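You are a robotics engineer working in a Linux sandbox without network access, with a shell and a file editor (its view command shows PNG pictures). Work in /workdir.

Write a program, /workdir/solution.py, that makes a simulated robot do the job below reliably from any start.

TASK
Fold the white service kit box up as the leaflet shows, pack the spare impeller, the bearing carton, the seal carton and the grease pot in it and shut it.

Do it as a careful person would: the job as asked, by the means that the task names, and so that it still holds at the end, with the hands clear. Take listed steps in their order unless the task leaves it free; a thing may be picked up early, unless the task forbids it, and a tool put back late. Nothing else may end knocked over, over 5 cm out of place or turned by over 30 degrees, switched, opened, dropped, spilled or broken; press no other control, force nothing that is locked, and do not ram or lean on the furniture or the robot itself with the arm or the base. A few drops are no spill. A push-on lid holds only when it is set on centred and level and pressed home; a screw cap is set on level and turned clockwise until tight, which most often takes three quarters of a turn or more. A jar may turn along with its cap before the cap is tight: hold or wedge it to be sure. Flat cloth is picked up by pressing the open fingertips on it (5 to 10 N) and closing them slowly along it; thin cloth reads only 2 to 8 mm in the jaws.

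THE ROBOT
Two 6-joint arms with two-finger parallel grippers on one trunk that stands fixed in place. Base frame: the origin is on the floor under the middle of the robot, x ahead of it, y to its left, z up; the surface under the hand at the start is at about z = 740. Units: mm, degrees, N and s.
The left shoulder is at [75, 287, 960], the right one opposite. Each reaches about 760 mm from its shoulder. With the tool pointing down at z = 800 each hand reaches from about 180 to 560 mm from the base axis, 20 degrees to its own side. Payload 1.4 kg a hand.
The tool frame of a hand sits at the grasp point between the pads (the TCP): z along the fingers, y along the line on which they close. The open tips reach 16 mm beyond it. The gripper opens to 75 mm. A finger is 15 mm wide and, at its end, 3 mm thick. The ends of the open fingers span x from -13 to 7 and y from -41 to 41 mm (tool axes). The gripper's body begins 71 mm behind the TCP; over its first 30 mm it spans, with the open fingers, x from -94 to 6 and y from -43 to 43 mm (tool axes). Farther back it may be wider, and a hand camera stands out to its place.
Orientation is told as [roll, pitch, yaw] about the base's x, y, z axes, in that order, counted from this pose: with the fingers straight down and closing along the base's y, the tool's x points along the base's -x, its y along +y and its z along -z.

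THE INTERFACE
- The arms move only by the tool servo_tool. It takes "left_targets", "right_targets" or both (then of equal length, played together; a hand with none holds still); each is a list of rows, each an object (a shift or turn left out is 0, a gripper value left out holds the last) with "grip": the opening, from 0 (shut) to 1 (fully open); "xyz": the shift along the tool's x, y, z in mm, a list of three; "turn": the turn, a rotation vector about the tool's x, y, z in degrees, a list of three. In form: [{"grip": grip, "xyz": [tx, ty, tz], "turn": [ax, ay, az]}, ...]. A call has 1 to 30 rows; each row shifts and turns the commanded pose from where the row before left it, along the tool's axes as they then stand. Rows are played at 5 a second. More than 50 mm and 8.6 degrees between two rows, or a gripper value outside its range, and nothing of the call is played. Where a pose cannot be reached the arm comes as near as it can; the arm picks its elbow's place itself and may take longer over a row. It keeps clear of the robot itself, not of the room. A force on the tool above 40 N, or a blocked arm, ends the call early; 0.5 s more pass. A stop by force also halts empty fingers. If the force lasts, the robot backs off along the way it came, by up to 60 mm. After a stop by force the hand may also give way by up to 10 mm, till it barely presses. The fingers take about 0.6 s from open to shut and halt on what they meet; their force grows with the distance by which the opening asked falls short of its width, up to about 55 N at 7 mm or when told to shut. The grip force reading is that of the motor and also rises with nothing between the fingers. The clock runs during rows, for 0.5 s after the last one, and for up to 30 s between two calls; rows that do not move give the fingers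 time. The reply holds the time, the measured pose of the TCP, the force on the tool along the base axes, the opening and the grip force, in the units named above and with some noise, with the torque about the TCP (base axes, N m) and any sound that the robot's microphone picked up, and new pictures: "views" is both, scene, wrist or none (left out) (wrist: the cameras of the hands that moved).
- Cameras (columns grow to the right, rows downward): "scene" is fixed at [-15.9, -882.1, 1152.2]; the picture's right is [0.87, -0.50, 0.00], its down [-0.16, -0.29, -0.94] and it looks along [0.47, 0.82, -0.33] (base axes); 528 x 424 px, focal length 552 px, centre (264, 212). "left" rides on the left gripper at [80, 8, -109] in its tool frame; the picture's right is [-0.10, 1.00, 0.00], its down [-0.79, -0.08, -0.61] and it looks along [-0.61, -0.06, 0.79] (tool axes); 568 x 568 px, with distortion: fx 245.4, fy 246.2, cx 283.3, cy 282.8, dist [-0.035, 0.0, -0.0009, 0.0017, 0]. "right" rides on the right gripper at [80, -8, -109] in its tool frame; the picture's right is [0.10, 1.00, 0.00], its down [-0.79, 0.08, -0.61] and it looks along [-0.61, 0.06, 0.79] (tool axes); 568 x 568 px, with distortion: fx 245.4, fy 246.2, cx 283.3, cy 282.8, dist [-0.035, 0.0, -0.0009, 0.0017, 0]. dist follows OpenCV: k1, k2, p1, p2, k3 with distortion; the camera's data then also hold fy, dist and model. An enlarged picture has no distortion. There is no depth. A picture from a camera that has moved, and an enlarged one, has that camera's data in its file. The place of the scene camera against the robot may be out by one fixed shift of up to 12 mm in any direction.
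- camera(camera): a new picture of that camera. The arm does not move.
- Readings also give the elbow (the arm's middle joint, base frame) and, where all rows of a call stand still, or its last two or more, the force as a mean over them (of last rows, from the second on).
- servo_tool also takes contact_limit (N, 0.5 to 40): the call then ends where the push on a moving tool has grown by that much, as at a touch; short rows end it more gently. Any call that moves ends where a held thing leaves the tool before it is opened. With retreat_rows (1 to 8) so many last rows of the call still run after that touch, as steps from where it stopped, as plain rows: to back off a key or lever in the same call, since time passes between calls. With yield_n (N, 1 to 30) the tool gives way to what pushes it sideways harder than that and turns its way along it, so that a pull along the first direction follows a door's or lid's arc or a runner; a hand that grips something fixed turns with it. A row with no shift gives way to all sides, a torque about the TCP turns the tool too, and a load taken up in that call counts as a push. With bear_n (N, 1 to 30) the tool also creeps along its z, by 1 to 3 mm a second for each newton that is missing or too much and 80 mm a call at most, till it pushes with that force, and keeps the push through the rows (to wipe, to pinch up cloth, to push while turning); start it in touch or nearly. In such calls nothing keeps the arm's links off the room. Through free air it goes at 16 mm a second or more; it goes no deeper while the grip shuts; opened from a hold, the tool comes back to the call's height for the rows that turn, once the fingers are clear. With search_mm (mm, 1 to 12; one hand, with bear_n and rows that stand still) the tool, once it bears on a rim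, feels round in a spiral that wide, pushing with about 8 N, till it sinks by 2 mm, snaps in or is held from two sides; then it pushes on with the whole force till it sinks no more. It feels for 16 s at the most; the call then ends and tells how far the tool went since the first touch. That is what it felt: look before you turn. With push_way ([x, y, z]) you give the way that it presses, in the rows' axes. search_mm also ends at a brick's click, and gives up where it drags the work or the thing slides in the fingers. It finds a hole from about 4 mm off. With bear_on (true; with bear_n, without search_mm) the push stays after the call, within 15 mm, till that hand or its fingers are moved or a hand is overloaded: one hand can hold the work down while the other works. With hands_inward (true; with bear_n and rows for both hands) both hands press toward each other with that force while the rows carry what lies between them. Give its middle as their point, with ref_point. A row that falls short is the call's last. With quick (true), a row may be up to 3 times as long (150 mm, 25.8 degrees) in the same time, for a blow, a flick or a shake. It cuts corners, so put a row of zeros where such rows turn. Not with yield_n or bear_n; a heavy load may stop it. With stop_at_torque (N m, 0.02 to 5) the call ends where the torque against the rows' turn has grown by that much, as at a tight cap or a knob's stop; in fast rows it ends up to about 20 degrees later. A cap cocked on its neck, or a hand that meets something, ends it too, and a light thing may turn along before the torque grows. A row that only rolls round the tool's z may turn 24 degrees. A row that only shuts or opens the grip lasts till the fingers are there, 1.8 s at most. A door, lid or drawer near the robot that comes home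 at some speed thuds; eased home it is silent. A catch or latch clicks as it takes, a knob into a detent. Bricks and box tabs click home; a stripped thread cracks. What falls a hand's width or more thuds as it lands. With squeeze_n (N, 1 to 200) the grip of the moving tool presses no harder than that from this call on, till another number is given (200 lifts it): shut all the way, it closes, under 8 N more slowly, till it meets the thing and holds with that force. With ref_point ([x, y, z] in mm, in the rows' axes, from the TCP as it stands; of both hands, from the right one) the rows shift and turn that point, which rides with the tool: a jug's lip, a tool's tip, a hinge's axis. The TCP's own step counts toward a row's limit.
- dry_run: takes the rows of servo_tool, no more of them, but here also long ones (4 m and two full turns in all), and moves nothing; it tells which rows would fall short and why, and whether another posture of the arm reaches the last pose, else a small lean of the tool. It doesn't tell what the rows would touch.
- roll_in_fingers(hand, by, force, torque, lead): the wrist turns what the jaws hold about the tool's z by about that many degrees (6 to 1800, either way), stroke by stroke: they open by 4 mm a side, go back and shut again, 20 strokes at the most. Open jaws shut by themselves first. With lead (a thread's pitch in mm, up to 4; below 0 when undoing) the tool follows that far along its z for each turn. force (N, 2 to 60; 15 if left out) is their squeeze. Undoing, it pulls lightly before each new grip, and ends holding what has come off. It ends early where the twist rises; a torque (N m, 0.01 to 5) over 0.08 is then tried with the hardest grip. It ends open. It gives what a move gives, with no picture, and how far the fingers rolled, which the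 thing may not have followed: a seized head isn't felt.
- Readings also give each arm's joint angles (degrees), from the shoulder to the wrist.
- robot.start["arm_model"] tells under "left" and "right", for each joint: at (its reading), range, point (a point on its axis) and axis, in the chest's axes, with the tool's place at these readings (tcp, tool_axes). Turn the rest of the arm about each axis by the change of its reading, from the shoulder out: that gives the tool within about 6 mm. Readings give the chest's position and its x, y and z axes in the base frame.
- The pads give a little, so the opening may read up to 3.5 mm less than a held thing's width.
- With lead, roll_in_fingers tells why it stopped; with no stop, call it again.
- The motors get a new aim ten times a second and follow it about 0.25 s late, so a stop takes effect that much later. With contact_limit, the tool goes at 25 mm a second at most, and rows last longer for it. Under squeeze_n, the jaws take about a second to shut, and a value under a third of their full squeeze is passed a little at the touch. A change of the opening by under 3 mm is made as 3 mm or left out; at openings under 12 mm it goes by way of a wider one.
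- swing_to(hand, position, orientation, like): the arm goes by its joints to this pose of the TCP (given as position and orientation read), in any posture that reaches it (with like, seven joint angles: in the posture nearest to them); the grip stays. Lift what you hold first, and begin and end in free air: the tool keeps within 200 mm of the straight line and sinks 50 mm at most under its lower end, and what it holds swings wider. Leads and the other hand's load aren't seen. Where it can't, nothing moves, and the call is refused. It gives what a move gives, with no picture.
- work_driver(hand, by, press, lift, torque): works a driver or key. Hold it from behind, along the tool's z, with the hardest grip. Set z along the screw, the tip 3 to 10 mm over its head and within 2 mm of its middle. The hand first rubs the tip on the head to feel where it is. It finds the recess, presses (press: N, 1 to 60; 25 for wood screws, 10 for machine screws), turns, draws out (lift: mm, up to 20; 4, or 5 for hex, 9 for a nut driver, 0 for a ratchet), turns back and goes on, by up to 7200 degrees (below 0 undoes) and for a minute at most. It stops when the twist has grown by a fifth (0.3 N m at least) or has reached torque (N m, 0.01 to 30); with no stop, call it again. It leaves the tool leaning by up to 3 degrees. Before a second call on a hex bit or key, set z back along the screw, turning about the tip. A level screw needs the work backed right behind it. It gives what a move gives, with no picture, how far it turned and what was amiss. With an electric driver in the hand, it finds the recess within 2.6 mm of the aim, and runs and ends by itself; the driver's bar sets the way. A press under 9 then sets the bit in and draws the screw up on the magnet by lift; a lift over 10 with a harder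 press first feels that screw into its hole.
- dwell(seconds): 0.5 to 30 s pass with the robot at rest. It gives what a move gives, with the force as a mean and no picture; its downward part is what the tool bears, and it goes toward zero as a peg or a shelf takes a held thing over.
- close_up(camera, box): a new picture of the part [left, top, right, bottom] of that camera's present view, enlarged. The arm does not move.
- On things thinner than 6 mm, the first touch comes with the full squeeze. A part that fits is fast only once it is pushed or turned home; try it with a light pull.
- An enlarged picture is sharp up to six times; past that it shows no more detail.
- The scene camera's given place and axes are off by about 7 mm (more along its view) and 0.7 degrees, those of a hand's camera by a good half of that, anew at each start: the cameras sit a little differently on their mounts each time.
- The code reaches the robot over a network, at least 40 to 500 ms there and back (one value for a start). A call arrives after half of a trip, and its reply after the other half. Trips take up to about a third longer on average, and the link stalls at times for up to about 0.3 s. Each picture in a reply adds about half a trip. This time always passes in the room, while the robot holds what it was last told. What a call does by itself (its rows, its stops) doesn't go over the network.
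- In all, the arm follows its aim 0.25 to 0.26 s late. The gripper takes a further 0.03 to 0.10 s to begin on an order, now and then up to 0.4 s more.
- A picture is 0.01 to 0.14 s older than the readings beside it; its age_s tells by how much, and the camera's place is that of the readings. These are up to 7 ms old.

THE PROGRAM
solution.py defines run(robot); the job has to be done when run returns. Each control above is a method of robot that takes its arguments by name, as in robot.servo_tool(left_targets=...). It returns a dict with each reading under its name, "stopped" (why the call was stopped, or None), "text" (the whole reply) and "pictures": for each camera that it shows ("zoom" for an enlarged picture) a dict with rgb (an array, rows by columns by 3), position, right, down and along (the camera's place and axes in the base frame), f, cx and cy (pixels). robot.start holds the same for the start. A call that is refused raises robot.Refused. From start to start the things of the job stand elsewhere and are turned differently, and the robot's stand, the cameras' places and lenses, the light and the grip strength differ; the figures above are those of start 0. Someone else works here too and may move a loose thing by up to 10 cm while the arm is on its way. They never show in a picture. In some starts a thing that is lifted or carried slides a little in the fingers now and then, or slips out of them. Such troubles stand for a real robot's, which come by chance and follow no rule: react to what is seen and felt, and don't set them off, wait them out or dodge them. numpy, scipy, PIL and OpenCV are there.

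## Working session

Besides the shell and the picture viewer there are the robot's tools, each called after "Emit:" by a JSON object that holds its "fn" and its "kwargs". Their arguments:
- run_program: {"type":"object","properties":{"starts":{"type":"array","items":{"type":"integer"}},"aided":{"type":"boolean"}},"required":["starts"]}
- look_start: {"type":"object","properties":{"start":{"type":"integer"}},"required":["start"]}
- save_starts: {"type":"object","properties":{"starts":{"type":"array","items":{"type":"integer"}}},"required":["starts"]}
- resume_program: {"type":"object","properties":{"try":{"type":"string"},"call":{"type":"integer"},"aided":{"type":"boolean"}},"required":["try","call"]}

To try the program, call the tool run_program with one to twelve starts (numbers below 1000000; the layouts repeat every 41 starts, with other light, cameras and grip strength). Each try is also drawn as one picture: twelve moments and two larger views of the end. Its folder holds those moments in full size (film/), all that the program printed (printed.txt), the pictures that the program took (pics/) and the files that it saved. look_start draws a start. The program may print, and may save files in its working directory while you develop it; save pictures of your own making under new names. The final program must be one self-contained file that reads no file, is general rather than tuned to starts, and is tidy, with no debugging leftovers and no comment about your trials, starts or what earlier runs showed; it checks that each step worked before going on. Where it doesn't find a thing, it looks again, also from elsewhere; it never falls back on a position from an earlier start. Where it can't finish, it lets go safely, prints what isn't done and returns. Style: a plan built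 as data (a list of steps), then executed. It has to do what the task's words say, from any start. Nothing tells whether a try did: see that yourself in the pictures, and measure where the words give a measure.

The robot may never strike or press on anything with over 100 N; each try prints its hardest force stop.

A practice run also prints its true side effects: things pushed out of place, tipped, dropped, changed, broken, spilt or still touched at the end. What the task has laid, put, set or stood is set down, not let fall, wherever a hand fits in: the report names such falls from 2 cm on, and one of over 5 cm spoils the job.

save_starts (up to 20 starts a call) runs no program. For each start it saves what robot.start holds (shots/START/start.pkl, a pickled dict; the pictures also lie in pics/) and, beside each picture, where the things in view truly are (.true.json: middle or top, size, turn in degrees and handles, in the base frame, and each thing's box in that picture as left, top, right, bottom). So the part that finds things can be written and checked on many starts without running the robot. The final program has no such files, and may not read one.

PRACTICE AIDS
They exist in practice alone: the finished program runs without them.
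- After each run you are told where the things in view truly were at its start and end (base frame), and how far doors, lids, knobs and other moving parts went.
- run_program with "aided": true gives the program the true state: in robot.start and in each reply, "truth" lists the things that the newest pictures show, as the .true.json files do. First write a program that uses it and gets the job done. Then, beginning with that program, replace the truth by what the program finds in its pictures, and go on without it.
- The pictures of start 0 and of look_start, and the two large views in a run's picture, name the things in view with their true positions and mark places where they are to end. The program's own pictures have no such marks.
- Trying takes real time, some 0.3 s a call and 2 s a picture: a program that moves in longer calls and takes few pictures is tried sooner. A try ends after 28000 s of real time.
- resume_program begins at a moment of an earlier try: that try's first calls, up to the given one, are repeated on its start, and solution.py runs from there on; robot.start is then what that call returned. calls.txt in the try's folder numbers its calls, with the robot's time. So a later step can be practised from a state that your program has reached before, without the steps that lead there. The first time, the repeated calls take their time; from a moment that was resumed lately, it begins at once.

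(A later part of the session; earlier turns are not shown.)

```bash
cd /workdir && cat src/p1_geometry.py
```

```text
import re
from dataclasses import dataclass, field, replace
from itertools import product

import cv2
import numpy as np
from scipy.ndimage import gaussian_filter, map_coordinates
from scipy.spatial.distance import cdist
from scipy.spatial.transform import Rotation

# --------------------------------------------------------------------------- geometry

X, Y, Z = np.eye(3)
HANDS = ("left", "right")
TABLE = 740.0
DOWN = np.diag([-1.0, 1.0, -1.0])       # tool axes at orientation [0, 0, 0]


class Trouble(Exception):
    """A step did not go as planned."""


def sind(a):
    return np.sin(np.radians(a))


def cosd(a):
    return np.cos(np.radians(a))


def atand(y, x):
    return np.degrees(np.arctan2(y, x))


def norm(v):
    return np.linalg.norm(v, axis=-1)


def unit(v):
    v = np.asarray(v, float)
    return v / (norm(v)[..., None] + 1e-12)


def cross(a, b):
    a, b = np.asarray(a, float), np.asarray(b, float)
    return a[..., [1, 2, 0]] * b[..., [2, 0, 1]] - a[..., [2, 0, 1]] * b[..., [1, 2, 0]]


def turn(axis, degrees):
    """Rotation matrix about a unit axis."""
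    x, y, z = axis
    c, s = cosd(degrees), sind(degrees)
    k = 1 - c
    return np.array([[c + x * x * k, x * y * k - z * s, x * z * k + y * s],
                     [y * x * k + z * s, c + y * y * k, y * z * k - x * s],
                     [z * x * k - y * s, z * y * k + x * s, c + z * z * k]])


def spin(vector):
    """Rotation matrix of a rotation vector in degrees."""
    return turn(unit(vector), norm(vector))


def rotvec(matrix):
    return Rotation.from_matrix(matrix).as_rotvec(degrees=True)


def tool_axes(along, toward):
    """Tool axes with z along `along` and x as near to `toward` as can be."""
    z = unit(along)
    x = unit(toward - z * (z @ toward))
    return np.c_[x, cross(z, x), z]


def segment_gaps(a, b):
    """Distances between the segments of a and those of b (each ... x 2 x 3)."""
    da, db, r = a[..., 1, :] - a[..., 0, :], b[..., 1, :] - b[..., 0, :], a[..., 0, :] - b[..., 0, :]
    aa, bb, ab = (da * da).sum(-1) + 1e-9, (db * db).sum(-1) + 1e-9, (da * db).sum(-1)
    ar, br = (da * r).sum(-1), (db * r).sum(-1)
    s = np.clip((ab * br - ar * bb) / (aa * bb - ab * ab + 1e-6), 0, 1)
    t = np.clip((ab * s + br) / bb, 0, 1)
    s = np.clip((ab * t - ar) / aa, 0, 1)
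    return norm(r + da * s[..., None] - db * t[..., None])


# --------------------------------------------------------------------------- the arms

LIMITS = np.array([[-148, 173], [-88, 118], [26, 175], [-88, 88], [2, 178], [-118, 118.0]])
WRIST_TO_TCP = np.array([44, 0, 166.3])
UPPER_ARM, FOREARM, FOREARM_BEND = 264.0, np.hypot(245, 60), atand(60, 245)
STIFFNESS = np.radians([80, 80, 80, 10, 10, 10.0])          # N m a degree
MOST_TORQUE = np.array([12, 12, 12, 3.3, 3.3, 3.3])         # N m, before an arm counts as blocked
MOST_LAG = 108.0                                            # mm, likewise
FLEX = np.array([0.08, 0.06, 0.06, 0.55, 0.55, 0.55])       # degrees a N m, beyond the motors
BACKLASH = np.array([0.19, 0.07, 0.0, 0.02, 0.09, 0.05])    # degrees
FULL_OPENING = 75.0
TIP = 16.0                                                  # the fingertips' z in the tool frame


def side_of(hand):
    return 1 if hand == "right" else -1


def shoulder(hand):
    return np.array([60, -300.0 * side_of(hand), 960])


def chain(hand, q):
    """TCP, tool axes, joint axes and points on them, for six joint angles."""
    s, base = side_of(hand), shoulder(hand)
    r1 = turn(Z, s * q[0])
    p2 = base + r1[:, 0] * 20
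    p3 = p2 + r1 @ turn(Y, q[1])[:, 2] * UPPER_ARM
    p4 = p3 + r1 @ turn(Y, q[1] + q[2] - 90) @ [245, 0, 60]
    r4 = r1 @ turn(Y, q[1] + q[2] + q[3] - 180)
    wrist = p4 - r4[:, 2] * 74
    r5 = r4 @ turn(X, -s * (q[4] - 90))
    axes = r5 @ turn(Z, -s * q[5]) @ DOWN
    joints = np.array([s * Z, r1[:, 1], r1[:, 1], r1[:, 1], -s * r4[:, 0], -s * r5[:, 2]])
    return wrist + axes @ WRIST_TO_TCP, axes, joints, np.array([base, p2, p3, p4, wrist, wrist])


def joints_for(hand, p, axes):
    """Joint angles for a tool pose; beyond the arm's length the elbow comes out straight."""
    s = side_of(hand)
    w = p - axes @ WRIST_TO_TCP - shoulder(hand)
    heading = atand(w[1], w[0])
    m = turn(Z, -heading) @ axes @ DOWN
    pitch = atand(m[0, 2], m[2, 2])
    r, z = np.hypot(w[0], w[1]) - 20 + 74 * sind(pitch), w[2] + 74 * cosd(pitch)
    c = (r * r + z * z - UPPER_ARM ** 2 - FOREARM ** 2) / (2 * UPPER_ARM * FOREARM)
    bend = np.degrees(np.arccos(np.clip(c, -1, 1)))
    q2 = atand(r, z) - atand(FOREARM * sind(bend), UPPER_ARM + FOREARM * cosd(bend))
    q3 = bend + FOREARM_BEND
    roll = np.degrees(np.arcsin(np.clip(m[1, 2], -1, 1)))
    return np.array([s * heading, q2, q3, pitch - q2 - q3 + 180, 90 + s * roll,
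                     -s * atand(m[1, 0], m[1, 1])])


def joint_room(q):
    return min((q - LIMITS[:, 0]).min(), (LIMITS[:, 1] - q).min())


def weight_torque(links):
    """The torque of the arm's own weight at each joint, N m."""
    _, axes, joints, at = links
    centres = np.array([(at[1] + at[2]) / 2, (at[2] + at[3]) / 2, (at[3] + at[4]) / 2,
                        at[4] + axes @ [0, 0, 20], at[4] + axes @ [8, 0, 85]])
    borne = np.triu(np.ones((6, 5)), -1) * [1.5, 1.0, 0.45, 0.4, 0.7] * 9.8e-3
    levers = borne @ centres - borne.sum(1)[:, None] * at
    return (cross(levers, -Z) * joints).sum(1)


def friction(links):
    """How far each joint trails its command in motion, and its resting bias, in degrees."""
    reach = np.hypot(*(links[3][4] - links[3][0])[:2])
    return np.array([0.3, 0.3 + reach / 330, 1.0, 1.0, 1.05, 1.1]), np.array([0, 0.05, 0.4, -0.1, 0.1, 0])


def arm_capsules(hand, q, opening):
    """The arm as segments with radii: two fingers of four segments each, then hand and links."""
    p, axes, joints, at = chain(hand, q)
    parts = []
    for s in (-1, 1):
        y = s * opening / 2
        parts += [[(3, y + s * 2, 14), (0, y + s * 7, -45), 4], [(-3, y + s * 2, 14), (-36, y + s * 4, -17), 3],
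                  [(-36, y + s * 4, -17), (-88, y + s * 6, -42), 6], [(-8, y + s * 4, -5), (-25, y + s * 9, -45), 7]]
    parts += [[(-5, -42, -68), (-5, 42, -68), 12], [(-45, -42, -68), (-45, 42, -68), 12],
              [(-84, -42, -62), (-84, 42, -62), 10], [(-46, 0, -110), (-43, 0, -180), 30],
              [(0, 0, -105), (86, 0, -118), 8], [(86, -8, -116), (86, 8, -116), 14]]
    segments = np.array([part[:2] for part in parts], float) @ axes.T + p
    out, up = -side_of(hand) * joints[4], unit(at[3] - at[4])
    links = [[at[4] + 68 * out - 10 * up, at[4] + 68 * out + 27 * up], [at[3], at[3]], [at[3], at[2]], [at[2], at[1]]]
    return np.concatenate([segments, links]), np.array([part[2] for part in parts] + [31, 48, 26, 32.0])


def body_room(segments, radii):
    """Clearance from the robot's own platform and trunk."""
    x, z = segments[:-2, :, 0], segments[:-2, :, 2]
    platform = np.hypot(np.maximum(x - 172, 0), np.maximum(z - 868, 0))
    return (np.minimum(platform, x - 105) - radii[:-2, None]).min()


def arm_room(a, b):
    """Clearance between two sets of capsules."""
    (middle_a, size_a), (middle_b, size_b) = ((s.mean(1), norm(s[:, 1] - s[:, 0]) / 2 + r) for s, r in (a, b))
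    apart = cdist(middle_a, middle_b)
    near = apart - size_a[:, None] - size_b <= (apart - a[1][:, None] - b[1]).min() + 1e-6
    i, k = np.nonzero(near)
    return (segment_gaps(a[0][i], b[0][k]) - a[1][i] - b[1][k]).min()


def beads(segments, radii):
    """Capsules as rows of balls."""
    shares = np.linspace(0, 1, 5)[:, None, None]
    return (segments[:, 0] + (segments[:, 1] - segments[:, 0]) * shares).reshape(-1, 3), np.tile(radii, 5)


def leaflet_room(points):
    """Distance from the space at the far side of the table in which the leaflet stands."""
    ahead = 0.9 * (575 + 0.45 * (points[:, 2] - TABLE) - points[:, 0])
    return np.maximum(np.maximum(ahead, points[:, 2] - 1020), abs(points[:, 1]) - 380)


# --------------------------------------------------------------------------- the box

CARD = 3.0


@dataclass
class Panel:
    """A panel of the flat blank: u to the box's right, v toward the lid, from the base's middle."""
    name: str
    parent: str
    outline: list           # the first two points lie on the crease
    creases: tuple = (0,)   # the outline's sides that are creases; the others are cut

    def __post_init__(self):
        self.outline = np.array(self.outline, float)
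        flat = np.c_[self.outline, np.full(len(self.outline), CARD / 2)]
        self.hinge = (flat[0] + flat[1]) / 2
        along, inward = unit(flat[1] - flat[0]), flat.mean(0) - self.hinge
        self.out = unit(inward - along * (inward @ along))
        self.axis = cross(self.out, Z)
        sides = np.roll(flat, -1, 0) - flat
        self.normals = unit(cross(sides, Z)) * np.sign(cross(sides[0], inward)[2])
        self.corners = flat
        self.width = ((flat - self.hinge) @ self.out).max()


def both_ways(half):
    """A whole outline from its right half, which begins on the crease."""
    return [(-half[0][0], half[0][1])] + half + [(-u, v) for u, v in half[:0:-1]]


def make_panels():
    panels = [
        Panel("base", None, both_ways([(96.5, -86.6), (96.5, 86.5)]), (0, 1, 2, 3)),
        Panel("front wall", "base", both_ways([(96.5, -86.6), (96.5, -137.7)]), (0, 2)),
        Panel("wall top", "front wall", both_ways([(94.5, -137.7), (94, -144.5)]), (0, 2)),
        Panel("inner wall", "wall top", both_ways([(94, -144.5), (90.8, -192.8)])),
        Panel("back wall", "base", both_ways([(96.5, 86.5), (96.5, 137.5)]), (0, 2)),
        Panel("lid", "back wall", both_ways([(92, 137.5), (92, 300.4)]), (0, 1, 2, 3)),
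        Panel("flap", "lid", both_ways([(86.7, 300.4), (75.1, 343)]))]
    wing = [(92, 299.5), (92, 143), (99.7, 145.5), (108.1, 151.1), (116.9, 160.4), (125.1, 173.4),
            (134.2, 190.6), (134.1, 283.5)]
    ear = [(145.4, 83), (98.7, 83), (98.7, 142.2), (135.7, 142.2), (145.4, 122)]
    for name, s in (("right", 1), ("left", -1)):
        panels += [
            Panel(name + " side", "base", np.array([(96.5, -83), (96.5, 83), (147.4, 83), (147.4, -83)]) * [s, 1], (0, 1, 3)),
            Panel(name + " front ear", name + " side", np.array(ear) * [s, -1]),
            Panel(name + " back ear", name + " side", np.array(ear) * [s, 1]),
            Panel(name + " wing", "lid", np.array(wing) * [s, 1])]
    return panels


PANELS = make_panels()
INDEX = {panel.name: i for i, panel in enumerate(PANELS)}
PANEL = {panel.name: panel for panel in PANELS}
RIM_NORMALS = np.array([np.resize(panel.normals, (8, 3)).T for panel in PANELS])
RIM_LEVELS = np.array([np.resize((panel.corners * panel.normals).sum(1), 8) for panel in PANELS])


class Box:
    """The box with its place on the table (x, y, yaw) and its creases' angles."""

    def __init__(self, place, angles):
        self.place, self.angles = np.array(place, float), np.array(angles, float)
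        self.axes = turn(Z, place[2])
        self.origin = np.array([place[0], place[1], TABLE])
        turns, shifts = [self.axes], [self.origin]
        for panel, angle in zip(PANELS[1:], self.angles[1:]):
            i, fold = INDEX[panel.parent], turn(panel.axis, angle)
            turns.append(turns[i] @ fold)
            shifts.append(shifts[i] + turns[i] @ (panel.hinge - fold @ panel.hinge))
        self.turns, self.shifts = np.array(turns), np.array(shifts)

    def angle(self, name):
        return self.angles[INDEX[name]]

    def folded(self, angles):
        changed = self.angles.copy()
        for name, angle in angles.items():
            changed[INDEX[name]] = angle
        return Box(self.place, changed)

    def point(self, uvz, panel="base"):
        i = INDEX[panel]
        return np.asarray(uvz, float) @ self.turns[i].T + self.shifts[i]

    def way(self, uvz, panel="base"):
        return self.turns[INDEX[panel]] @ np.asarray(uvz, float)

    def local(self, point):
        return (point - self.origin) @ self.axes

    def beyond_rims(self, local):
        """How far points given in each panel's own frame lie outside its outline."""
        return (local @ RIM_NORMALS - RIM_LEVELS[:, None]).max(2)

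    def first_hit(self, eye, points):
        """For each ray from the eye, where it meets a panel: 1 is at the point, inf is never."""
        start, ray = (eye - self.shifts)[:, None] @ self.turns, (points - eye) @ self.turns
        t = (CARD / 2 - start[..., 2]) / np.where(abs(ray[..., 2]) < 1e-6, 1e-6, ray[..., 2])
        return np.where((self.beyond_rims(start + ray * t[..., None]) <= 0) & (t > 0), t, np.inf).min(0)

    def distance(self, points):
        """Distance of each point from the card."""
        local = (points - self.shifts[:, None]) @ self.turns
        return np.hypot(np.maximum(self.beyond_rims(local), 0), local[..., 2] - CARD / 2).min(0) - CARD / 2
```

```bash
cd /workdir && cat src/p3_motion.py
```

```text
# --------------------------------------------------------------------------- moving

@dataclass
class Aim:
    """A wish for one hand: its point `at` (tool frame) is at p and exerts this force and torque."""
    p: np.ndarray
    axes: np.ndarray
    opening: float
    at: np.ndarray = field(default_factory=lambda: TIP * Z)
    force: np.ndarray = field(default_factory=lambda: np.zeros(3))
    torque: np.ndarray = field(default_factory=lambda: np.zeros(3))
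    bite: float = 0.0       # the fingers are told to close this much farther than `opening`
    shape: dict = field(default_factory=dict)       # the creases' angles expected by then

    @property
    def tcp(self):
        return self.p - self.axes @ self.at

    def shifted(self, by):
        return replace(self, p=self.p + by)

    def eased(self):
        return replace(self, force=np.zeros(3), torque=np.zeros(3))

    def backed(self, by):
        """The same pose drawn back along the fingers, without force."""
        return self.eased().shifted(-by * self.axes[:, 2])

    def toward(self, other, share):
        def mix(name):
            return getattr(self, name) + (getattr(other, name) - getattr(self, name)) * share
        axes = self.axes @ spin(rotvec(self.axes.T @ other.axes) * share)
        return Aim(mix("p"), axes, mix("opening"), mix("at"), mix("force"), mix("torque"), mix("bite"))


def other(hand):
    return HANDS[1 - HANDS.index(hand)]


def soft_min(margins):
    return -6 * np.log(np.exp(-np.fromiter(margins, float) / 6).sum())


class Rig:
    """The robot with what is believed about it: moves are wished in true coordinates."""

    def __init__(self, robot):
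        self.robot, self.reply, self.belief = robot, robot.start, Belief()
        self.command, self.wished, self.heading, self.aim, self.grip = {}, {}, {}, {}, {}
        self.heard = ""
        self.adrift = set()     # hands whose commanded pose is known only roughly
        for hand in HANDS:
            self.forget_command(hand)
            self.grip[hand] = FULL_OPENING

    @property
    def box(self):
        return self.belief.box

    # readings

    def read_pose(self, hand):
        angles = Rotation.from_euler("xyz", self.reply[hand + "_orientation"], degrees=True)
        return np.array(self.reply[hand + "_position"], float), angles.as_matrix() @ DOWN

    def opening(self, hand):
        return self.reply[hand + "_gripper_width"]

    def felt(self, hand):
        """The force with which the tool pushes on its surroundings."""
        return -np.array(self.reply[hand + "_wrist_force"], float)

    def link_angles(self, hand):
        """The joint readings corrected for flex and backlash."""
        q = joints_for(hand, *self.read_pose(hand))
        links, lead = chain(hand, q), joints_for(hand, *self.command[hand]) - q
        band = friction(links)[0]
        load = weight_torque(links) - (lead - np.clip(lead, -band, band)) * STIFFNESS
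        return q + FLEX * load - BACKLASH * np.clip(lead / 0.3, -1, 1)

    def pose(self, hand):
        return self.belief.true_pose(hand, self.link_angles(hand))

    def where(self, hand, at=None):
        p, axes = self.pose(hand)
        return p + axes @ (self.aim[hand].at if at is None else at)

    def here(self, hand):
        """An aim for the pose that the hand has now, without any force."""
        return Aim(self.where(hand), self.pose(hand)[1], self.opening(hand), self.aim[hand].at, bite=self.aim[hand].bite)

    def capsules(self, hand):
        return arm_capsules(hand, self.link_angles(hand) + self.belief.x[SLOT[hand]][:6], self.opening(hand))

    # pictures

    def view(self, camera, window=None, picture=None):
        """A picture with its true camera pose, the link angles and the camera's stated mount."""
        if picture is None and window is None:
            picture = self.robot.camera(camera=camera)["pictures"][camera]
        elif picture is None:
            picture = self.robot.close_up(camera=camera, box=[int(c) for c in window])["pictures"]["zoom"]
        view = View(picture)
        view.hidden = [np.concatenate(part) for part in zip(*map(self.capsules, HANDS))]
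        p, axes = (np.zeros(3), np.eye(3)) if camera == "scene" else self.read_pose(camera)
        q = None if camera == "scene" else self.link_angles(camera)
        mount = axes.T @ (view.eye - p), axes.T @ view.axes
        view.eye, view.axes = self.belief.camera(camera, q, mount, self.belief.x)
        return view, q, mount

    def look(self, camera, sweep=(), window=None):
        """Take a picture and fit the box to it."""
        view, q, mount = self.view(camera, window)
        return self.belief.see_box(camera, view, q, mount, sweep)

    def look_at_fingers(self, hand):
        view, _, mount = self.view(hand, (170, 130, 400, 360))
        return self.belief.see_fingers(hand, view, mount)

    # commands

    def forget_command(self, hand):
        """The robot has made the measured pose the commanded one."""
        self.command[hand] = self.read_pose(hand)
        self.wished[hand], self.heading[hand] = joints_for(hand, *self.command[hand]), np.zeros(6)
        bite = self.aim[hand].bite if hand in self.aim else 0
        p, axes = self.pose(hand)
        self.aim[hand] = Aim(p + axes[:, 2] * TIP, axes, self.opening(hand), bite=bite)

    def posture(self, hand, aim):
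        """The link angles for an aim, their chain, and the joint torques that its push takes."""
        q = self.belief.link_angles(hand, aim.tcp, aim.axes)
        links = chain(hand, q)
        return q, links, cross(links[2], aim.p - links[3]) @ aim.force / 1000 + links[2] @ aim.torque

    def command_for(self, hand, aim):
        """The pose to command so that the soft, sticky joints bring the tool to the aim."""
        q, links, push = self.posture(hand, aim)
        self.heading[hand] = np.clip(self.heading[hand] + (q - self.wished[hand]) / 0.15, -1, 1)
        self.wished[hand] = q
        band, bias = friction(links)
        lead = band * self.heading[hand] - bias + push / STIFFNESS
        q = q - FLEX * (weight_torque(links) - push) + BACKLASH * np.clip(lead / 0.3, -1, 1) + lead
        if joint_room(q) < -3:
            raise Trouble(f"the {hand} arm can't reach {aim.p.round()}")
        return chain(hand, np.clip(q, LIMITS[:, 0] + 0.3, LIMITS[:, 1] - 0.3))[:2]

    def move(self, paths, step=10.0, swing=4.0, rest=0, rows_per_call=30, **options):
        """Lead hands through lists of aims, with at most `step` mm and `swing` degrees to a row."""
        saved = dict(self.wished), dict(self.heading)
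        poses = {hand: [] for hand in paths}
        last = dict(self.aim)
        try:
            for stage in zip(*paths.values()):
                count = 1
                for hand, aim in zip(paths, stage):
                    before = last[hand]
                    count = max(count, norm(aim.tcp - before.tcp) / step, norm(aim.force - before.force) / 4,
                                norm(rotvec(before.axes.T @ aim.axes)) / swing, abs(aim.opening - before.opening) / 25)
                count = int(np.ceil(count - 1e-3))
                for hand, aim in zip(paths, stage):
                    between = [last[hand].toward(aim, k / count) for k in range(1, count + 1)]
                    poses[hand] += [(*self.command_for(hand, a), max(a.opening - a.bite, 0)) for a in between]
                    last[hand] = aim
        except Trouble:
            self.wished, self.heading = saved
            raise
        self.aim = last
        self.play({hand: path + path[-1:] * rest for hand, path in poses.items()}, rows_per_call, **options)

    def play(self, poses, rows_per_call, persist=False, **options):
        """Send commanded poses as rows; with persist, go on when the card slips from the fingers."""
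        rows, stages = {hand: [] for hand in poses}, []
        before = dict(self.command)
        for k, stage in enumerate(zip(*poses.values())):
            steps = {hand: (p - self.command[hand][0], rotvec(self.command[hand][1].T @ axes))
                     for hand, (p, axes, _) in zip(poses, stage)}
            count = int(max(max(norm(shift) / 49, norm(angle) / 8.5) for shift, angle in steps.values())) + 1
            stages += [k] * count
            for hand, (p, axes, grip) in zip(poses, stage):
                (shift, angle), now = steps[hand], self.command[hand][1]
                for _ in range(count):
                    row = {"xyz": (now.T @ shift / count).tolist(), "turn": (angle / count).tolist()}
                    if abs(grip - self.grip[hand]) > 0.05:
                        row["grip"], self.grip[hand] = float(np.clip(grip / FULL_OPENING, 0, 1)), grip
                    rows[hand].append(row)
                    now = now @ spin(angle / count)
                self.command[hand] = p, axes
        for first in range(0, len(stages), rows_per_call):
            targets = {hand + "_targets": part[first:first + rows_per_call] for hand, part in rows.items()}
            self.reply = self.robot.servo_tool(**targets, **options)
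            stop, short = self.reply["stopped"], "short" in self.reply["text"]
            self.heard += " ".join(re.findall(r"heard:.*", self.reply["text"]))
            if not stop and not short:
                continue
            self.adrift.update(poses if short else HANDS)
            if persist and "left the tool" in (stop or ""):
                k = stages[first + int(re.search(r"row (\d+)", stop).group(1)) - 1]
                count = len(poses[hand]) - k
                left = {h: poses[h][k:] if h in poses else [(*before[h], self.grip[h])] * count for h in HANDS}
                self.command = {h: self.read_pose(h) for h in HANDS}
                self.grip.update(dict.fromkeys(poses, -1))
                return self.play(left, rows_per_call, persist - 1, **options)
            for hand in poses if short else HANDS:
                self.forget_command(hand)
                self.grip[hand] = -1
            raise Trouble(stop or "a move fell short")

    def wait(self, seconds):
        self.reply = self.robot.dwell(seconds=seconds)

    def go(self, hand, *aims, **options):
        self.move({hand: list(aims)}, **options)

    def land(self, aims):
        """Set fingertips down lightly at their aims, then press where they have come to rest."""
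        self.move({hand: [aim.eased().shifted(10 * Z)] for hand, aim in aims.items()}, step=15)
        self.move({hand: [replace(aim.eased(), force=-2 * Z)] for hand, aim in aims.items()}, step=4, rest=1)
        off = {hand: self.where(hand) - aim.p for hand, aim in aims.items()}
        self.move({hand: [aim.shifted(off[hand])] for hand, aim in aims.items()})
        return off

    def follow(self, hand, aims, limit, settle=2):
        """Go from aim to aim against a springy load, adding up to `limit` N where the tool trails."""
        extra = np.zeros(3)
        for k, aim in enumerate(aims + aims[-1:] * settle):
            miss = aim.p - self.where(hand, aim.at)
            if k >= len(aims) and norm(miss) < 2.5:
                break
            self.go(hand, replace(aim, force=aim.force + extra))
            _, _, joints, at = self.posture(hand, aim)[1]
            levers = cross(joints, aim.p - at)
            give = np.radians(levers.T @ (levers / STIFFNESS[:, None])) / 1000
            extra += 0.7 * np.linalg.solve(give, aim.p - self.where(hand))
            extra *= min(1, limit / (norm(extra) + 1e-6))

    # travel through free air

    def room(self, hand, q, opening, others, box):
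        """How far the arm at these angles keeps from the robot, the table, the box and the leaflet."""
        segments, radii = arm_capsules(hand, q, opening)
        points, sizes = beads(segments, radii)
        return min(body_room(segments, radii), arm_room((segments, radii), others) - 10,
                   (points[:, 2] - sizes).min() - TABLE - 10, (leaflet_room(points) - sizes).min() + 20,
                   (box.distance(points) - sizes).min(), 4 * joint_room(q) + 10)

    def route(self, hand, start, goal, opening):
        """Joint angles that lead from start to goal clear of everything."""
        others, box = self.capsules(other(hand)), self.box
        ends = [self.room(hand, q, opening, others, box) - 2 for q in (start, goal)]

        def clear(a, b):
            for share in np.linspace(0, 1, int(abs(b - a).max() / 2.5) + 2):
                q = a + (b - a) * share
                need = min(22, *(max(room, -15) + abs(q - end).max() * 0.6 for room, end in zip(ends, (start, goal))))
                if self.room(hand, q, opening, others, box) < need:
                    return False
            return True

        def raised(q, by):
            p, axes = chain(hand, q)[:2]
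            return np.clip(joints_for(hand, p + by * Z, axes), LIMITS[:, 0] + 5, LIMITS[:, 1] - 5)

        if clear(start, goal):
            return [start, goal]
        random = np.random.default_rng(0)
        for attempt in range(150):
            lift, scatter = (30, 70, 120, 180)[attempt % 4], min(attempt // 4, 6) * np.array([4, 2, 2, 4, 4, 6])
            path = [start] + [raised(q + random.normal(size=6) * scatter, lift) for q in (start, goal)] + [goal]
            if all(clear(a, b) for a, b in zip(path, path[1:])):
                return path
        raise Trouble(f"no free way for the {hand} arm")

    def travel(self, hand, aim):
        """Go to an aim through free air."""
        offsets = self.belief.x[SLOT[hand]][:6]
        if hand in self.adrift:
            self.forget_command(hand)
            self.reply = self.robot.swing_to(hand=hand, position=self.reply[hand + "_position"],
                                             orientation=self.reply[hand + "_orientation"])
            self.adrift.discard(hand)
        start, goal = (self.belief.link_angles(hand, a.tcp, a.axes) for a in (self.aim[hand], aim))
        path = self.route(hand, start + offsets, goal + offsets, max(aim.opening, self.opening(hand)))
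        aims = []
        for a, b in zip(path, path[1:]):
            count = int(abs(b - a).max() / 5) + 1
            for k in range(1, count + 1):
                p, axes = self.belief.true_pose(hand, a + (b - a) * k / count - offsets)
                aims.append(replace(aim, p=p + axes @ aim.at, axes=axes))
        self.go(hand, *aims[:-1], aims[-1].toward(aim, 1), step=45, swing=8, rest=1)

    def park(self, hand):
        self.travel(hand, Aim(np.array([290, -400.0 * side_of(hand), 930]), turn(Z, -15 * side_of(hand)) @ DOWN, FULL_OPENING))

    def approach(self, hand, aim, sweep=None):
        """Travel to an aim; the other arm first makes way if it stands in the room needed."""
        sweep = self.sweep(hand, [aim]) if sweep is None else sweep
        if arm_room(sweep, self.capsules(other(hand))) < 35:
            self.park(other(hand))
        try:
            self.travel(hand, aim)
        except Trouble:
            self.park(other(hand))
            self.travel(hand, aim)

    # choosing among the ways to do a thing

    def sweep(self, hand, aims):
        """The capsules that an arm fills at these aims, both truly and as commanded."""
        parts = []
        for aim in aims:
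            q, _, push = self.posture(hand, aim)
            parts += [arm_capsules(hand, q + lead, aim.opening) for lead in (self.belief.x[SLOT[hand]][:6], push / STIFFNESS)]
        return [np.concatenate(part) for part in zip(*parts)]

    def margins(self, hand, aim, box):
        """By how much an aim keeps from each limit, in about comparable units."""
        q, links, push = self.posture(hand, aim)
        commanded = q + push * (FLEX + 1 / STIFFNESS) + friction(links)[0] * np.tanh(2 * push)
        margins = {"joints": min(joint_room(q), joint_room(commanded))}
        if margins["joints"] > 0:
            segments, radii = arm_capsules(hand, q + self.belief.x[SLOT[hand]][:6], aim.opening)
            points, sizes = beads(segments, radii)
            shaft = (points - aim.tcp) @ aim.axes[:, 2] < -12
            gripping = (np.arange(len(sizes)) % len(radii) < 8) & (aim.bite > 0)
            margins.update(
                load=40 * (1 - abs(push) / MOST_TORQUE).min(),
                lag=(MOST_LAG - norm(chain(hand, commanded)[0] - links[0])) / 2,
                body=min(body_room(segments, radii), body_room(*arm_capsules(hand, commanded, aim.opening))) / 1.5,
                leaflet=(leaflet_room(points) - sizes).min() / 1.5,
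                table=2 * ((points[:, 2] - sizes)[shaft].min() - TABLE),
                card=6 + 2 * (box.distance(points) - sizes)[shaft & ~gripping].min())
        return margins

    def rank(self, path, ways, hands=HANDS, keep=1):
        """The best of the ways to call path(box, *way), as (score, hand, way, aims, margins)."""
        box, shapes, best = self.box, {}, []
        for way in ways:
            aims = path(box, *way)
            for hand in hands:
                least = {}
                for aim in aims:
                    key = tuple(aim.shape.items())
                    if key not in shapes:
                        shapes[key] = box.folded(aim.shape)
                    for name, margin in self.margins(hand, aim, shapes[key]).items():
                        least[name] = min(margin, least.get(name, np.inf))
                    score = soft_min(least.values())
                    if min(least.values()) <= 0 or (len(best) == keep and score <= best[-1][0]):
                        break
                else:
                    best = sorted(best + [(score, hand, way, aims, least)], key=lambda entry: -entry[0])[:keep]
        return best

    def choose(self, path, ways, hands=HANDS):
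        """The hand and the way that suit a one-handed move best."""
        best = self.rank(path, ways, hands)
        if not best:
            raise Trouble("neither arm can do that where the box lies")
        return best[0][1:3]

    def choose_pair(self, path, ways, helping, helps, margin):
        """The best hand and way for a move, and the best way for the other hand to help."""
        ways, helps, best = list(ways), list(helps), (-np.inf,)
        for hand in HANDS:
            workers = self.rank(path, ways, [hand], keep=12)
            helpers = self.rank(helping, helps, [other(hand)], keep=len(helps)) if workers else []
            sweeps = {}
            for score, _, way, aims, _ in workers:
                sweep = self.sweep(hand, aims)
                for k, helper in enumerate(helpers):
                    if soft_min([score, helper[0]]) < best[0] + 0.5:
                        break
                    joint = margin(aims, helper[3])
                    if joint <= 0 or soft_min([score, helper[0], joint]) < best[0] + 0.5:
                        continue
                    if k not in sweeps:
                        sweeps[k] = self.sweep(other(hand), helper[3])
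                    gap = arm_room(sweep, sweeps[k])
                    if gap > 6:
                        best = max(best, (soft_min([score, helper[0], joint, gap / 2]), hand, way, helper[2]))
        if len(best) == 1:
            raise Trouble("the arms can't do that together where the box lies")
        return best[1:]
```

```bash
cd /workdir && cat src/p4_folding.py
```

```text
# --------------------------------------------------------------------------- folding

CREASE_MOMENT = 1.35e-3     # N m for each mm of a crease's length, once it yields
CREASE_YIELD, CREASE_SET = 10.0, 0.56
SETTING_TIME = 5.0          # s for which a fold is held; it then keeps 0.6 of its angle


def rest_after(angle):
    """The angle to which a crease springs back from this one."""
    return CREASE_SET * max(angle - CREASE_YIELD, 0)


def crease_moment(name, rest, angle):
    """The moment that holds a crease at an angle, N m."""
    share = np.clip((angle - rest) / (rest / CREASE_SET + CREASE_YIELD - rest), 0, 1)
    return CREASE_MOMENT * norm(PANEL[name].corners[1] - PANEL[name].corners[0]) * share


def crease_frame(box, name, along):
    """A point on a crease, the ways out to the panel when flat, along the crease and up."""
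    panel = PANEL[name]
    out, axis, up = (box.way(way, panel.parent) for way in (panel.out, panel.axis, Z))
    return box.point(panel.hinge, panel.parent) + axis * along, out, axis, up


def edge_spots(name):
    """Places along a crease from which the panel's far edge is straight ahead."""
    panel = PANEL[name]
    offsets = panel.corners - panel.hinge
    ends = offsets[offsets @ panel.out > panel.width - 0.5] @ panel.axis
    shares = (0.4, 0.6) if name == "inner wall" else (0.2, 0.5, 0.8)
    return [ends.min() + np.ptp(ends) * share for share in shares]


def rolled(out, up, roll, flip, lean):
    """Tool axes that close across a crease, with the hand's top rolled inward and leaned along it."""
    y, z = flip * (out * cosd(roll) + up * sind(roll)), out * sind(roll) - up * cosd(roll)
    return np.c_[cross(y, z), y, z] @ turn(Y, lean)


def lowest_x(axes):
    """The x of the fingertips' end that comes lowest."""
    return 0.5 - 5.5 * np.clip(axes[2, 0] * 10, -1, 1)


def pressing(spots, force, against=np.zeros(3), shape=None):
    """The path and its variants for shut fingers that press the card down at one of these spots."""
    def path(box, spot, heading, ahead, aside):
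        axes = tool_axes(np.array([ahead, aside, -1]), turn(Z, heading) @ X)
        aim = Aim(box.point([*spot, CARD]), axes, 0, np.array([lowest_x(axes), 0, TIP]), against - force * Z, shape=shape or {})
        return [aim, aim.eased().shifted(50 * Z)]
    return path, product(spots, range(0, 360, 45), (-0.2, 0.1, 0.4), (-0.8, -0.4, 0, 0.4, 0.8))


def twist(work, hold):
    """A margin against the box turning on the table between a push and the hand that holds it."""
    return min(25 * (1 - abs(cross(aim.p - hold[0].p, aim.force)[2]) / (36 * -hold[0].force[2])) for aim in work)


class Hold:
    """While it lasts, the helping hand presses the card down, and the working hand is at its first aim."""

    def __init__(self, rig, path, ways, helping, helps):
        self.rig, self.path, self.helping = rig, path, helping
        self.hand, self.way, self.help = rig.choose_pair(path, ways, helping, helps, twist)

    def __enter__(self):
        rig, helper = self.rig, other(self.hand)
        aims = self.path(rig.box, *self.way)
        rig.approach(self.hand, aims[0])
        rig.look(self.hand)
        press, above = self.helping(rig.box, *self.help)
        rig.travel(helper, above)
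        rig.land({helper: press})
        rig.belief.nudged(1.5, 0.4)
        rig.look(self.hand)
        return self

    def __exit__(self, *trouble):
        rig, helper = self.rig, other(self.hand)
        rig.belief.nudged(3, 0.8)
        rig.go(helper, rig.aim[helper].eased(), rig.aim[helper].eased().shifted(70 * Z), step=20)


def observe(rig, hand, angles):
    """Look at creases that should have come to rest at about these angles."""
    for name, angle in angles.items():
        rig.belief.expect(name, angle, 25)
    rig.look(hand, sweep=list(angles))


def lift_edge(rig, name, enough=7):
    """Start a fold: one fingertip presses inside the crease, the other squeezes the edge, the hand rolls."""
    width = PANEL[name].width

    def straddle(box, along, flip, roll, press=0.0, lift=0.0, squeeze=False):
        hinge, out, _, up = crease_frame(box, name, along)
        axes, opening = rolled(out, up, roll, flip, 0), FULL_OPENING - (9 + roll / 6) * squeeze
        force = lift * (up * cosd(roll) - out * sind(roll))
        tip = np.array([lowest_x(axes), -flip * (opening / 2 + np.clip(1.5 + roll / 3, 0, 3)), TIP])
        return Aim(hinge - out * (FULL_OPENING - 7 - width) + up * CARD / 2, axes, opening, tip,
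                   force - press * up - 5 * squeeze * out, cross(flip * axes[:, 1] * opening / 1000, force), 26 * squeeze)

    def path(box, *way):
        return [straddle(box, *way, 22, 19, 4, True), straddle(box, *way, -3, 20, 0, True), straddle(box, *way, -3).shifted(35 * Z)]

    def at(*state):
        return straddle(box, *way, *state).shifted(off)

    hand, way = rig.choose(path, product(edge_spots(name), (1, -1)))
    rig.approach(hand, path(rig.box, *way)[-1], rig.sweep(hand, path(rig.box, *way)))
    rig.look(hand)
    for _ in range(6):
        box = rig.box
        off = rig.land({hand: straddle(box, *way, -3.5, 20)})[hand]
        rig.go(hand, at(-3.5, 20, -1, True), rest=3, squeeze_n=7)
        rig.go(hand, at(-3.5, 20, -1, True), rest=3, squeeze_n=10)
        rig.go(hand, at(3, 20, 5, True), swing=1.5)
        for a in (9, 15, 22):
            rig.go(hand, at(a, 20, 4.5, True), swing=0.8)
        rig.go(hand, at(5, 14, 0, True), at(5, 8), at(5).shifted(8 * Z), at(-3).shifted(40 * Z), rest=1)
        rig.belief.nudged(4, 1)
        observe(rig, hand, {name: box.angle(name) + 8})
        if rig.box.angle(name) >= enough:
            break
    rig.go(hand, at(-3).shifted(75 * Z), step=25, squeeze_n=200)


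def raise_edge(rig, name, angle, tip=None, thrust=10):
    """Start a fold: the pad of an open finger thrusts against the edge of `tip` and carries it up."""
    tip = tip or name
    width = (PANEL[tip].hinge - PANEL[name].hinge) @ PANEL[name].out + PANEL[tip].width

    def touch(box, along, flip, skew, a, onward=0.0, thrust=0.0, lead=0.0):
        hinge, out, _, up = crease_frame(box, name, along)
        axes = rolled(out, up, 0.2 * a - 5, flip, 0) @ turn(Z, skew)
        pad = np.array([0.5, flip * FULL_OPENING / 2, TIP - min(width * sind(box.angle(name)) + CARD / 2, 10)])
        force = onward * (up * cosd(a) - out * sind(a)) - thrust * (out * cosd(a) + up * sind(a))
        return Aim(hinge + width * (out * cosd(a + lead) + up * sind(a + lead)), axes, FULL_OPENING, pad, force, shape={name: a})

    def path(box, *way):
        rest = box.angle(name)
        beside = touch(box, *way, rest).shifted(7 * box.way(PANEL[name].out, PANEL[name].parent))
        return [beside.shifted(40 * Z), beside, *[touch(box, *way, a, need, thrust) for a in (rest, angle)]]

    need = crease_moment(name, 0, 90) / width * 1000
    out = rig.box.way(PANEL[name].out)
    with Hold(rig, path, product(edge_spots(tip), (1, -1), (0, -12, 12)), *pressing(behind(name), 2.2 * thrust, 0.35 * thrust * out)) as hold:
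        hand, way, box = hold.hand, hold.way, rig.box
        rest, beside = box.angle(name), path(box, *way)[1]
        rig.go(hand, beside.shifted(8 * Z))
        rig.go(hand, replace(beside, force=-1.5 * Z), step=4, rest=1)
        rig.go(hand, touch(box, *way, rest, -1.5, 2), rest=1)
        rig.go(hand, touch(box, *way, rest, -1, thrust))
        low, a, extra = rig.where(hand)[2] - width * sind(rest), rest, 0.0
        for _ in range(25):
            aim = touch(box, *way, a, need + extra, thrust * min(1, (110 - a) / 80), 300 / width)
            rig.go(hand, aim, step=3)
            before, a = a, np.degrees(np.arcsin(np.clip((rig.where(hand)[2] - low) / width, 0, 1)))
            extra += 0.6 * (a - before < 120 / width)
            if a > angle or (touch(box, *way, a).p - rig.where(hand)) @ out > 25:
                break
        rig.go(hand, rig.here(hand).shifted(5 * out), path(box, *way)[0].shifted(30 * Z))
    observe(rig, hand, {name: rest_after(a)} if name != "back wall" else {name: 2, "lid": rest_after(a)})


def behind(name, backs=(50, 90, 130)):
    """Places on a panel's parent that lie behind its crease."""
    panel, parent = PANEL[name], PANEL[PANEL[name].parent]
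    spots = [panel.hinge - panel.out * back + panel.axis * along for back in backs for along in range(-60, 61, 30)]
    return [tuple(spot[:2]) for spot in spots if (spot @ parent.normals.T < (parent.corners * parent.normals).sum(1) - 14).all()]


def pushing(box, name, along, roll, flip, lean, need, depth, opening=0):
    """A finger whose back touches a panel's outside near its edge; `need` N at the edge turn the panel."""
    panel = PANEL[name]
    out, radial, onward = box.way(panel.out), box.way(panel.out, name), box.way(Z, name)
    angle = (atand(radial[2], radial @ out) + 45) % 360 - 45
    edge = box.point(panel.hinge + panel.axis * along + panel.out * panel.width - Z * CARD / 2, name)
    axes = rolled(out, Z, roll, flip, lean)
    if angle < 90 + roll:       # the edge lies against the finger's back, where only friction carries it up
        p = edge + (out * sind(roll) - Z * cosd(roll)) * depth + flip * axes[:, 1] * (3 + depth / 6)
        slope = min(90 - angle, 9 - roll)
        force = (Z * sind(slope) - out * cosd(slope)) * need / sind(angle + slope)
    else:
        p = edge - radial * depth * 0.8 - onward * (1 + 3.5 * cosd(angle - 90 - roll))
        force = onward * need * panel.width / (panel.width - depth * 0.8)
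    return Aim(p, axes, opening, np.array([lowest_x(axes), -flip * opening / 2, TIP]), force)


def fold_over(rig, name, angle, spots):
    """Push a lifted panel over to an angle while the other hand holds its parent down."""
    width = PANEL[name].width

    def path(box, along, flip, lean, first, last):
        rest, out = box.angle(name), box.way(PANEL[name].out)

        def at(a):
            roll, depth = np.interp(a, (30, 90), (first, last)), np.interp(a, (60, 90), (min(width * sind(rest), 12), 12))
            need = 1100 * crease_moment(name, rest, a + 4) / width
            return replace(pushing(box.folded({name: a}), name, along, roll, flip, lean, need, depth), shape={name: a})
        beside = at(rest).eased().shifted(8 * out)
        pushes = [at(a) for a in np.linspace(rest, angle, 13)]
        back = [at(a).eased() for a in np.linspace(angle, 0.55 * angle, 4)[1:]]
        return [beside.shifted(30 * Z), beside, *pushes, *back, back[-1].shifted(4 * out + 35 * Z)]

    ways = product(edge_spots(name), (1, -1), (-25, 0, 25, 45), np.array([-30, -20]) + max(rig.box.angle(name), 10), (0, 20))
    with Hold(rig, path, ways, *pressing(spots, 20)) as hold:
        hand, aims = hold.hand, path(rig.box, *hold.way)
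        rig.go(hand, aims[0], aims[1].shifted(8 * Z), step=15)
        rig.go(hand, replace(aims[1], force=-1.5 * Z), replace(aims[2], force=aims[2].force - Z), step=4, rest=1)
        for k in range(3, 15, 2):
            rig.go(hand, *aims[k:k + 2], step=4)
        rig.wait(SETTING_TIME)
        rig.go(hand, *aims[-4:], step=15)
    observe(rig, hand, {name: 0.6 * angle})


def twist_ear(rig, name, spots, last=154):
    """Pinch an ear from above and turn it round its crease while the other hand holds the base."""
    ear, side = PANEL[name], PANEL[name].parent

    def path(box, flip, upright, lean, ahead):
        rest = box.angle(name)

        def at(a, opening=CARD, upright=upright):
            shape = {side: upright, name: a}
            bent = box.folded(shape)
            out, top = bent.way(ear.out, name), bent.way(PANEL[side].out, name)
            pinch = bent.point(ear.hinge + ear.out * (32 if flip < 0 else 36) + PANEL[side].out * 2, name)
            axes = tool_axes(-top * cosd(lean) + out * sind(lean), flip * out)
            torque = bent.way(ear.axis, name) * crease_moment(name, rest, a) * (opening == CARD)
            return Aim(pinch, axes, opening, torque=torque, bite=9 * (opening == CARD), shape=shape)
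        first, final = replace(at(rest + ahead, 60), p=at(rest, 60, box.angle(side)).p, shape={}), at(90, 30, 87)
        return [first.backed(40), first, *[at(a) for a in np.linspace(rest + ahead, last, 6)],
                at(90, upright=87).eased(), final, final.backed(40)]

    ways = product((1, -1), (78, 85), (-20, 0, 20), (0, 15))
    with Hold(rig, path, ways, *pressing(spots, 12)) as hold:
        hand, aims = hold.hand, path(rig.box, *hold.way)
        rig.go(hand, *aims[:2])
        rig.go(hand, aims[2], rest=3, squeeze_n=30)
        rig.go(hand, *aims[3:-3], swing=7, rest=1)
        rig.wait(SETTING_TIME)
        rig.go(hand, *aims[-3:], swing=8, step=15, squeeze_n=200)
    observe(rig, hand, {name: 0.6 * last, side: 82})


def raise_back(rig):
    """Put an open finger under the lifted flap and carry it up until the back wall stands."""
    def path(box, along, flip, last, lean):
        hinge, out, _, up = crease_frame(box, "back wall", along)
        edge = box.point([0, 343, 0], "flap") - hinge
        width, rest = np.hypot(edge @ out, edge @ up), atand(edge @ up, edge @ out)
        low = max(rest - 5, 0.5)

        def at(a, under=24, force=0.0):
            axes = rolled(out, up, np.interp(a, (10, 25, 100), (-45, -58, last)), flip, lean * min(a / 60, 1))
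            tip = np.array([lowest_x(axes), flip * FULL_OPENING / 2, TIP])
            shape = {"back wall": np.clip(box.angle("back wall") + a - rest + 3, box.angle("back wall"), 90)}
            return Aim(hinge + (width - under) * (out * cosd(a) + up * sind(a)), axes, FULL_OPENING, tip,
                       force * (up * cosd(a) - out * sind(a)), shape=shape)
        rising = [at(a, force=1.2) for a in np.linspace(rest + 3, 96 + box.angle("lid"), 9)]
        return [at(low, -10).shifted(50 * Z + 20 * out), at(low, -10), at(low, 8), *rising, at(80), at(60), at(48), at(48, -15).backed(20)]

    ways = product((-45, 0, 45), (1, -1), (-10, 5), (-30, 0, 30))
    with Hold(rig, path, ways, *pressing(behind("back wall"), 12)) as hold:
        aims = path(rig.box, *hold.way)
        rig.go(hold.hand, *aims[:-4], step=10)
        rig.wait(SETTING_TIME)
        rig.go(hold.hand, *aims[-4:], step=20)
    observe(rig, hold.hand, {"back wall": 50, "lid": rig.box.angle("lid")})


def twist_panel(rig, name, pinches, carrier, carried, last, spots):
    """Pinch a panel and turn it round its crease while the other hand holds the base.

    `pinches` are places on the flat blank with the ways into them; the crease `carrier` gives way meanwhile."""
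    panel = PANEL[name]

    def path(box, pinch, flip, lean, ahead, final):
        rest, before = box.angle(name), box.angle(carrier)

        def at(a, carrying, opening=CARD):
            shape = {carrier: carrying, name: a}
            bent, inward = box.folded(shape), turn(Z, lean) @ [*pinch[2:], 0]
            axes = tool_axes(bent.way(inward, name), bent.way(flip * cross(inward, Z), name))
            torque = bent.way(panel.axis, name) * crease_moment(name, rest, a) * (opening == CARD)
            return Aim(bent.point([*pinch[:2], CARD / 2], name), axes, opening, torque=torque, bite=9 * (opening == CARD), shape=shape)
        start = replace(at(rest + ahead, before, 60), p=at(rest, before).p, shape={})
        turning = [at(*pair) for pair in np.linspace((rest + ahead, before), (last, final), 7)]
        loose = max(0.6 * last, rest + ahead), (before + final) / 2
        return [start.backed(35), start, *turning, at(*loose).eased(), at(*loose, 22), at(*loose, 22).backed(30)]

    ways = product(pinches, (1, -1), (-40, -20, 0, 20, 40), (0, 20), carried)
    with Hold(rig, path, ways, *pressing(spots, 12)) as hold:
        hand, aims = hold.hand, path(rig.box, *hold.way)
        rig.go(hand, *aims[:2])
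        rig.go(hand, aims[2], rest=3, squeeze_n=40)
        for aim in aims[3:-3]:
            rig.go(hand, aim, swing=7)
        rig.wait(SETTING_TIME)
        rig.go(hand, *aims[-3:], swing=8, step=15, squeeze_n=200)
    observe(rig, hand, {name: 0.6 * last, carrier: rig.box.angle(carrier)})


def roll_front(rig, opening=58):
    """Push the front wall up and the inner wall over it, then squeeze the two until the tabs click."""
    names = "front wall", "wall top", "inner wall"

    def straddle(box, along, flip, lean, v, z, gap, roll=0, inner=False, **load):
        """The fingertip outside the wall, or the inner one, is at v and z."""
        axes = rolled(box.way(-Y), Z, roll, flip, lean)
        return Aim(box.point([-along, v, z]), axes, gap, np.array([lowest_x(axes), (0.5 - inner) * flip * gap, TIP]),
                   shape=dict(zip(names, (90, 90, np.interp(z, (14, 52), (90, 10))))), **load)

    def path(box, roll, *way):
        rest, out = [box.angle(name) for name in names], box.way(-Y)

        def push(angles, need):
            shape = dict(zip(names, angles))
            tilt = np.interp(sum(angles), (40, 120), (-10, roll))
            return replace(pushing(box.folded(shape), "inner wall", way[0], tilt, *way[1:], need, 14, opening), shape=shape)
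        beside = push(rest, 0).shifted(10 * out)
        rising = [push((a, rest[1] + 4, rest[2] + 3), 2.5) for a in np.linspace(rest[0] + 10, 90, 5)]
        over = [push((88, a, 10), 4) for a in np.linspace(15, 60, 4)]
        down = [straddle(box, *way, -48, z, 56, inner=True, force=pull * out - 7 * Z) for z, pull in ((59, 2), (49, 1.5), (43, 0))]
        shut = [straddle(box, *way, -88, 7, 10, tilt, force=-5 * Z, bite=10) for tilt in (5, -6, 10)]
        return [beside.shifted(40 * Z), beside, *rising, *over, *down, *shut]

    ways = product((0, 10), (-15, 15), (1, -1), (-20, 0, 20))
    with Hold(rig, path, ways, *pressing([(u, v) for u in (-20, 0, 20) for v in (30, 50)], 18)) as hold:
        hand, box, way, aims = hold.hand, rig.box, hold.way[1:], path(rig.box, *hold.way)
        rig.go(hand, *aims[:2])
        for aim in aims[2:-3]:
            rig.go(hand, aim, step=6, persist=3)
        rig.heard = ""
        for down in (3, 10, 16):
            rig.go(hand, straddle(box, *way, -87.5, 6, 31, 5, force=-down * Z), step=5, rest=1, squeeze_n=10, persist=3)
            if rig.where(hand)[2] < TABLE + 11:
                break
        for aim, squeeze in zip(aims[-3:], (45, 45, 8)):
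            rig.go(hand, aim, rest=3, squeeze_n=squeeze, persist=3)
        free, top = straddle(box, *way, -95, 10, 24), straddle(box, *way, -83.5, 54, 0)
        rig.go(hand, free, free.backed(58), top.shifted(12 * Z), step=20, squeeze_n=200)
        rig.go(hand, top, replace(top, force=-18 * Z), step=4, rest=2)
        rig.go(hand, top, top.backed(40), step=15)
    observe(rig, hand, dict.fromkeys(names, 90))


def drag(rig, goal, spots, force=12):
    """Slide the box over the table, pressing it down with both hands."""
    start = rig.box.place
    change = np.array(goal) - start
    change[2] = (change[2] + 180) % 360 - 180
    count = int(max(norm(change[:2]) / 20, abs(change[2]) / 5)) + 1

    def path(box, spot, heading, ahead, aside, count=1):
        axes = tool_axes(np.array([ahead, aside, -1]), turn(Z, heading) @ X)
        points = [Box(start + change * share, box.angles).point([*spot, CARD]) for share in np.linspace(0, 1, count + 1)]
        pull = unit(points[1] - points[0]) * 0.42 * force
        aims = [Aim(p, axes, 0, np.array([lowest_x(axes), 0, TIP]), pull - force * Z) for p in points]
        return [aims[0].eased().shifted(40 * Z), *aims, aims[-1].eased().shifted(40 * Z)]

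    ways = [list(product(part, range(0, 360, 90), (-0.2, 0.1, 0.4, 0.7), (-0.4, 0, 0.4))) for part in spots]
    hand, *chosen = rig.choose_pair(path, ways[0], path, ways[1], lambda *_: 99)
    paths = {h: path(rig.box, *way, count) for h, way in zip((hand, other(hand)), chosen)}
    rig.approach(hand, paths[hand][0])
    rig.travel(other(hand), paths[other(hand)][0])
    rig.move({h: [aims[1].eased(), replace(aims[1], force=-force * Z), *aims[1:-1]] for h, aims in paths.items()}, step=8, rest=2)
    spots = [rig.where(h) for h in paths]
    rig.move({h: [rig.here(h), rig.here(h).shifted(60 * Z)] for h in paths}, step=20)
    before = [aims[1].p for aims in paths.values()]
    turned = atand(*(spots[1] - spots[0])[1::-1]) - atand(*(before[1] - before[0])[1::-1])
    middle = np.mean(spots, 0) + turn(Z, turned) @ (rig.box.origin - np.mean(before, 0))
    rig.belief.x[PLACE] = *middle[:2], start[2] + (turned + 180) % 360 - 180
    rig.belief.nudged(4 + 0.15 * norm(change[:2]), 2 + 0.15 * abs(change[2]))
    for h in paths:
        rig.look(h)
```

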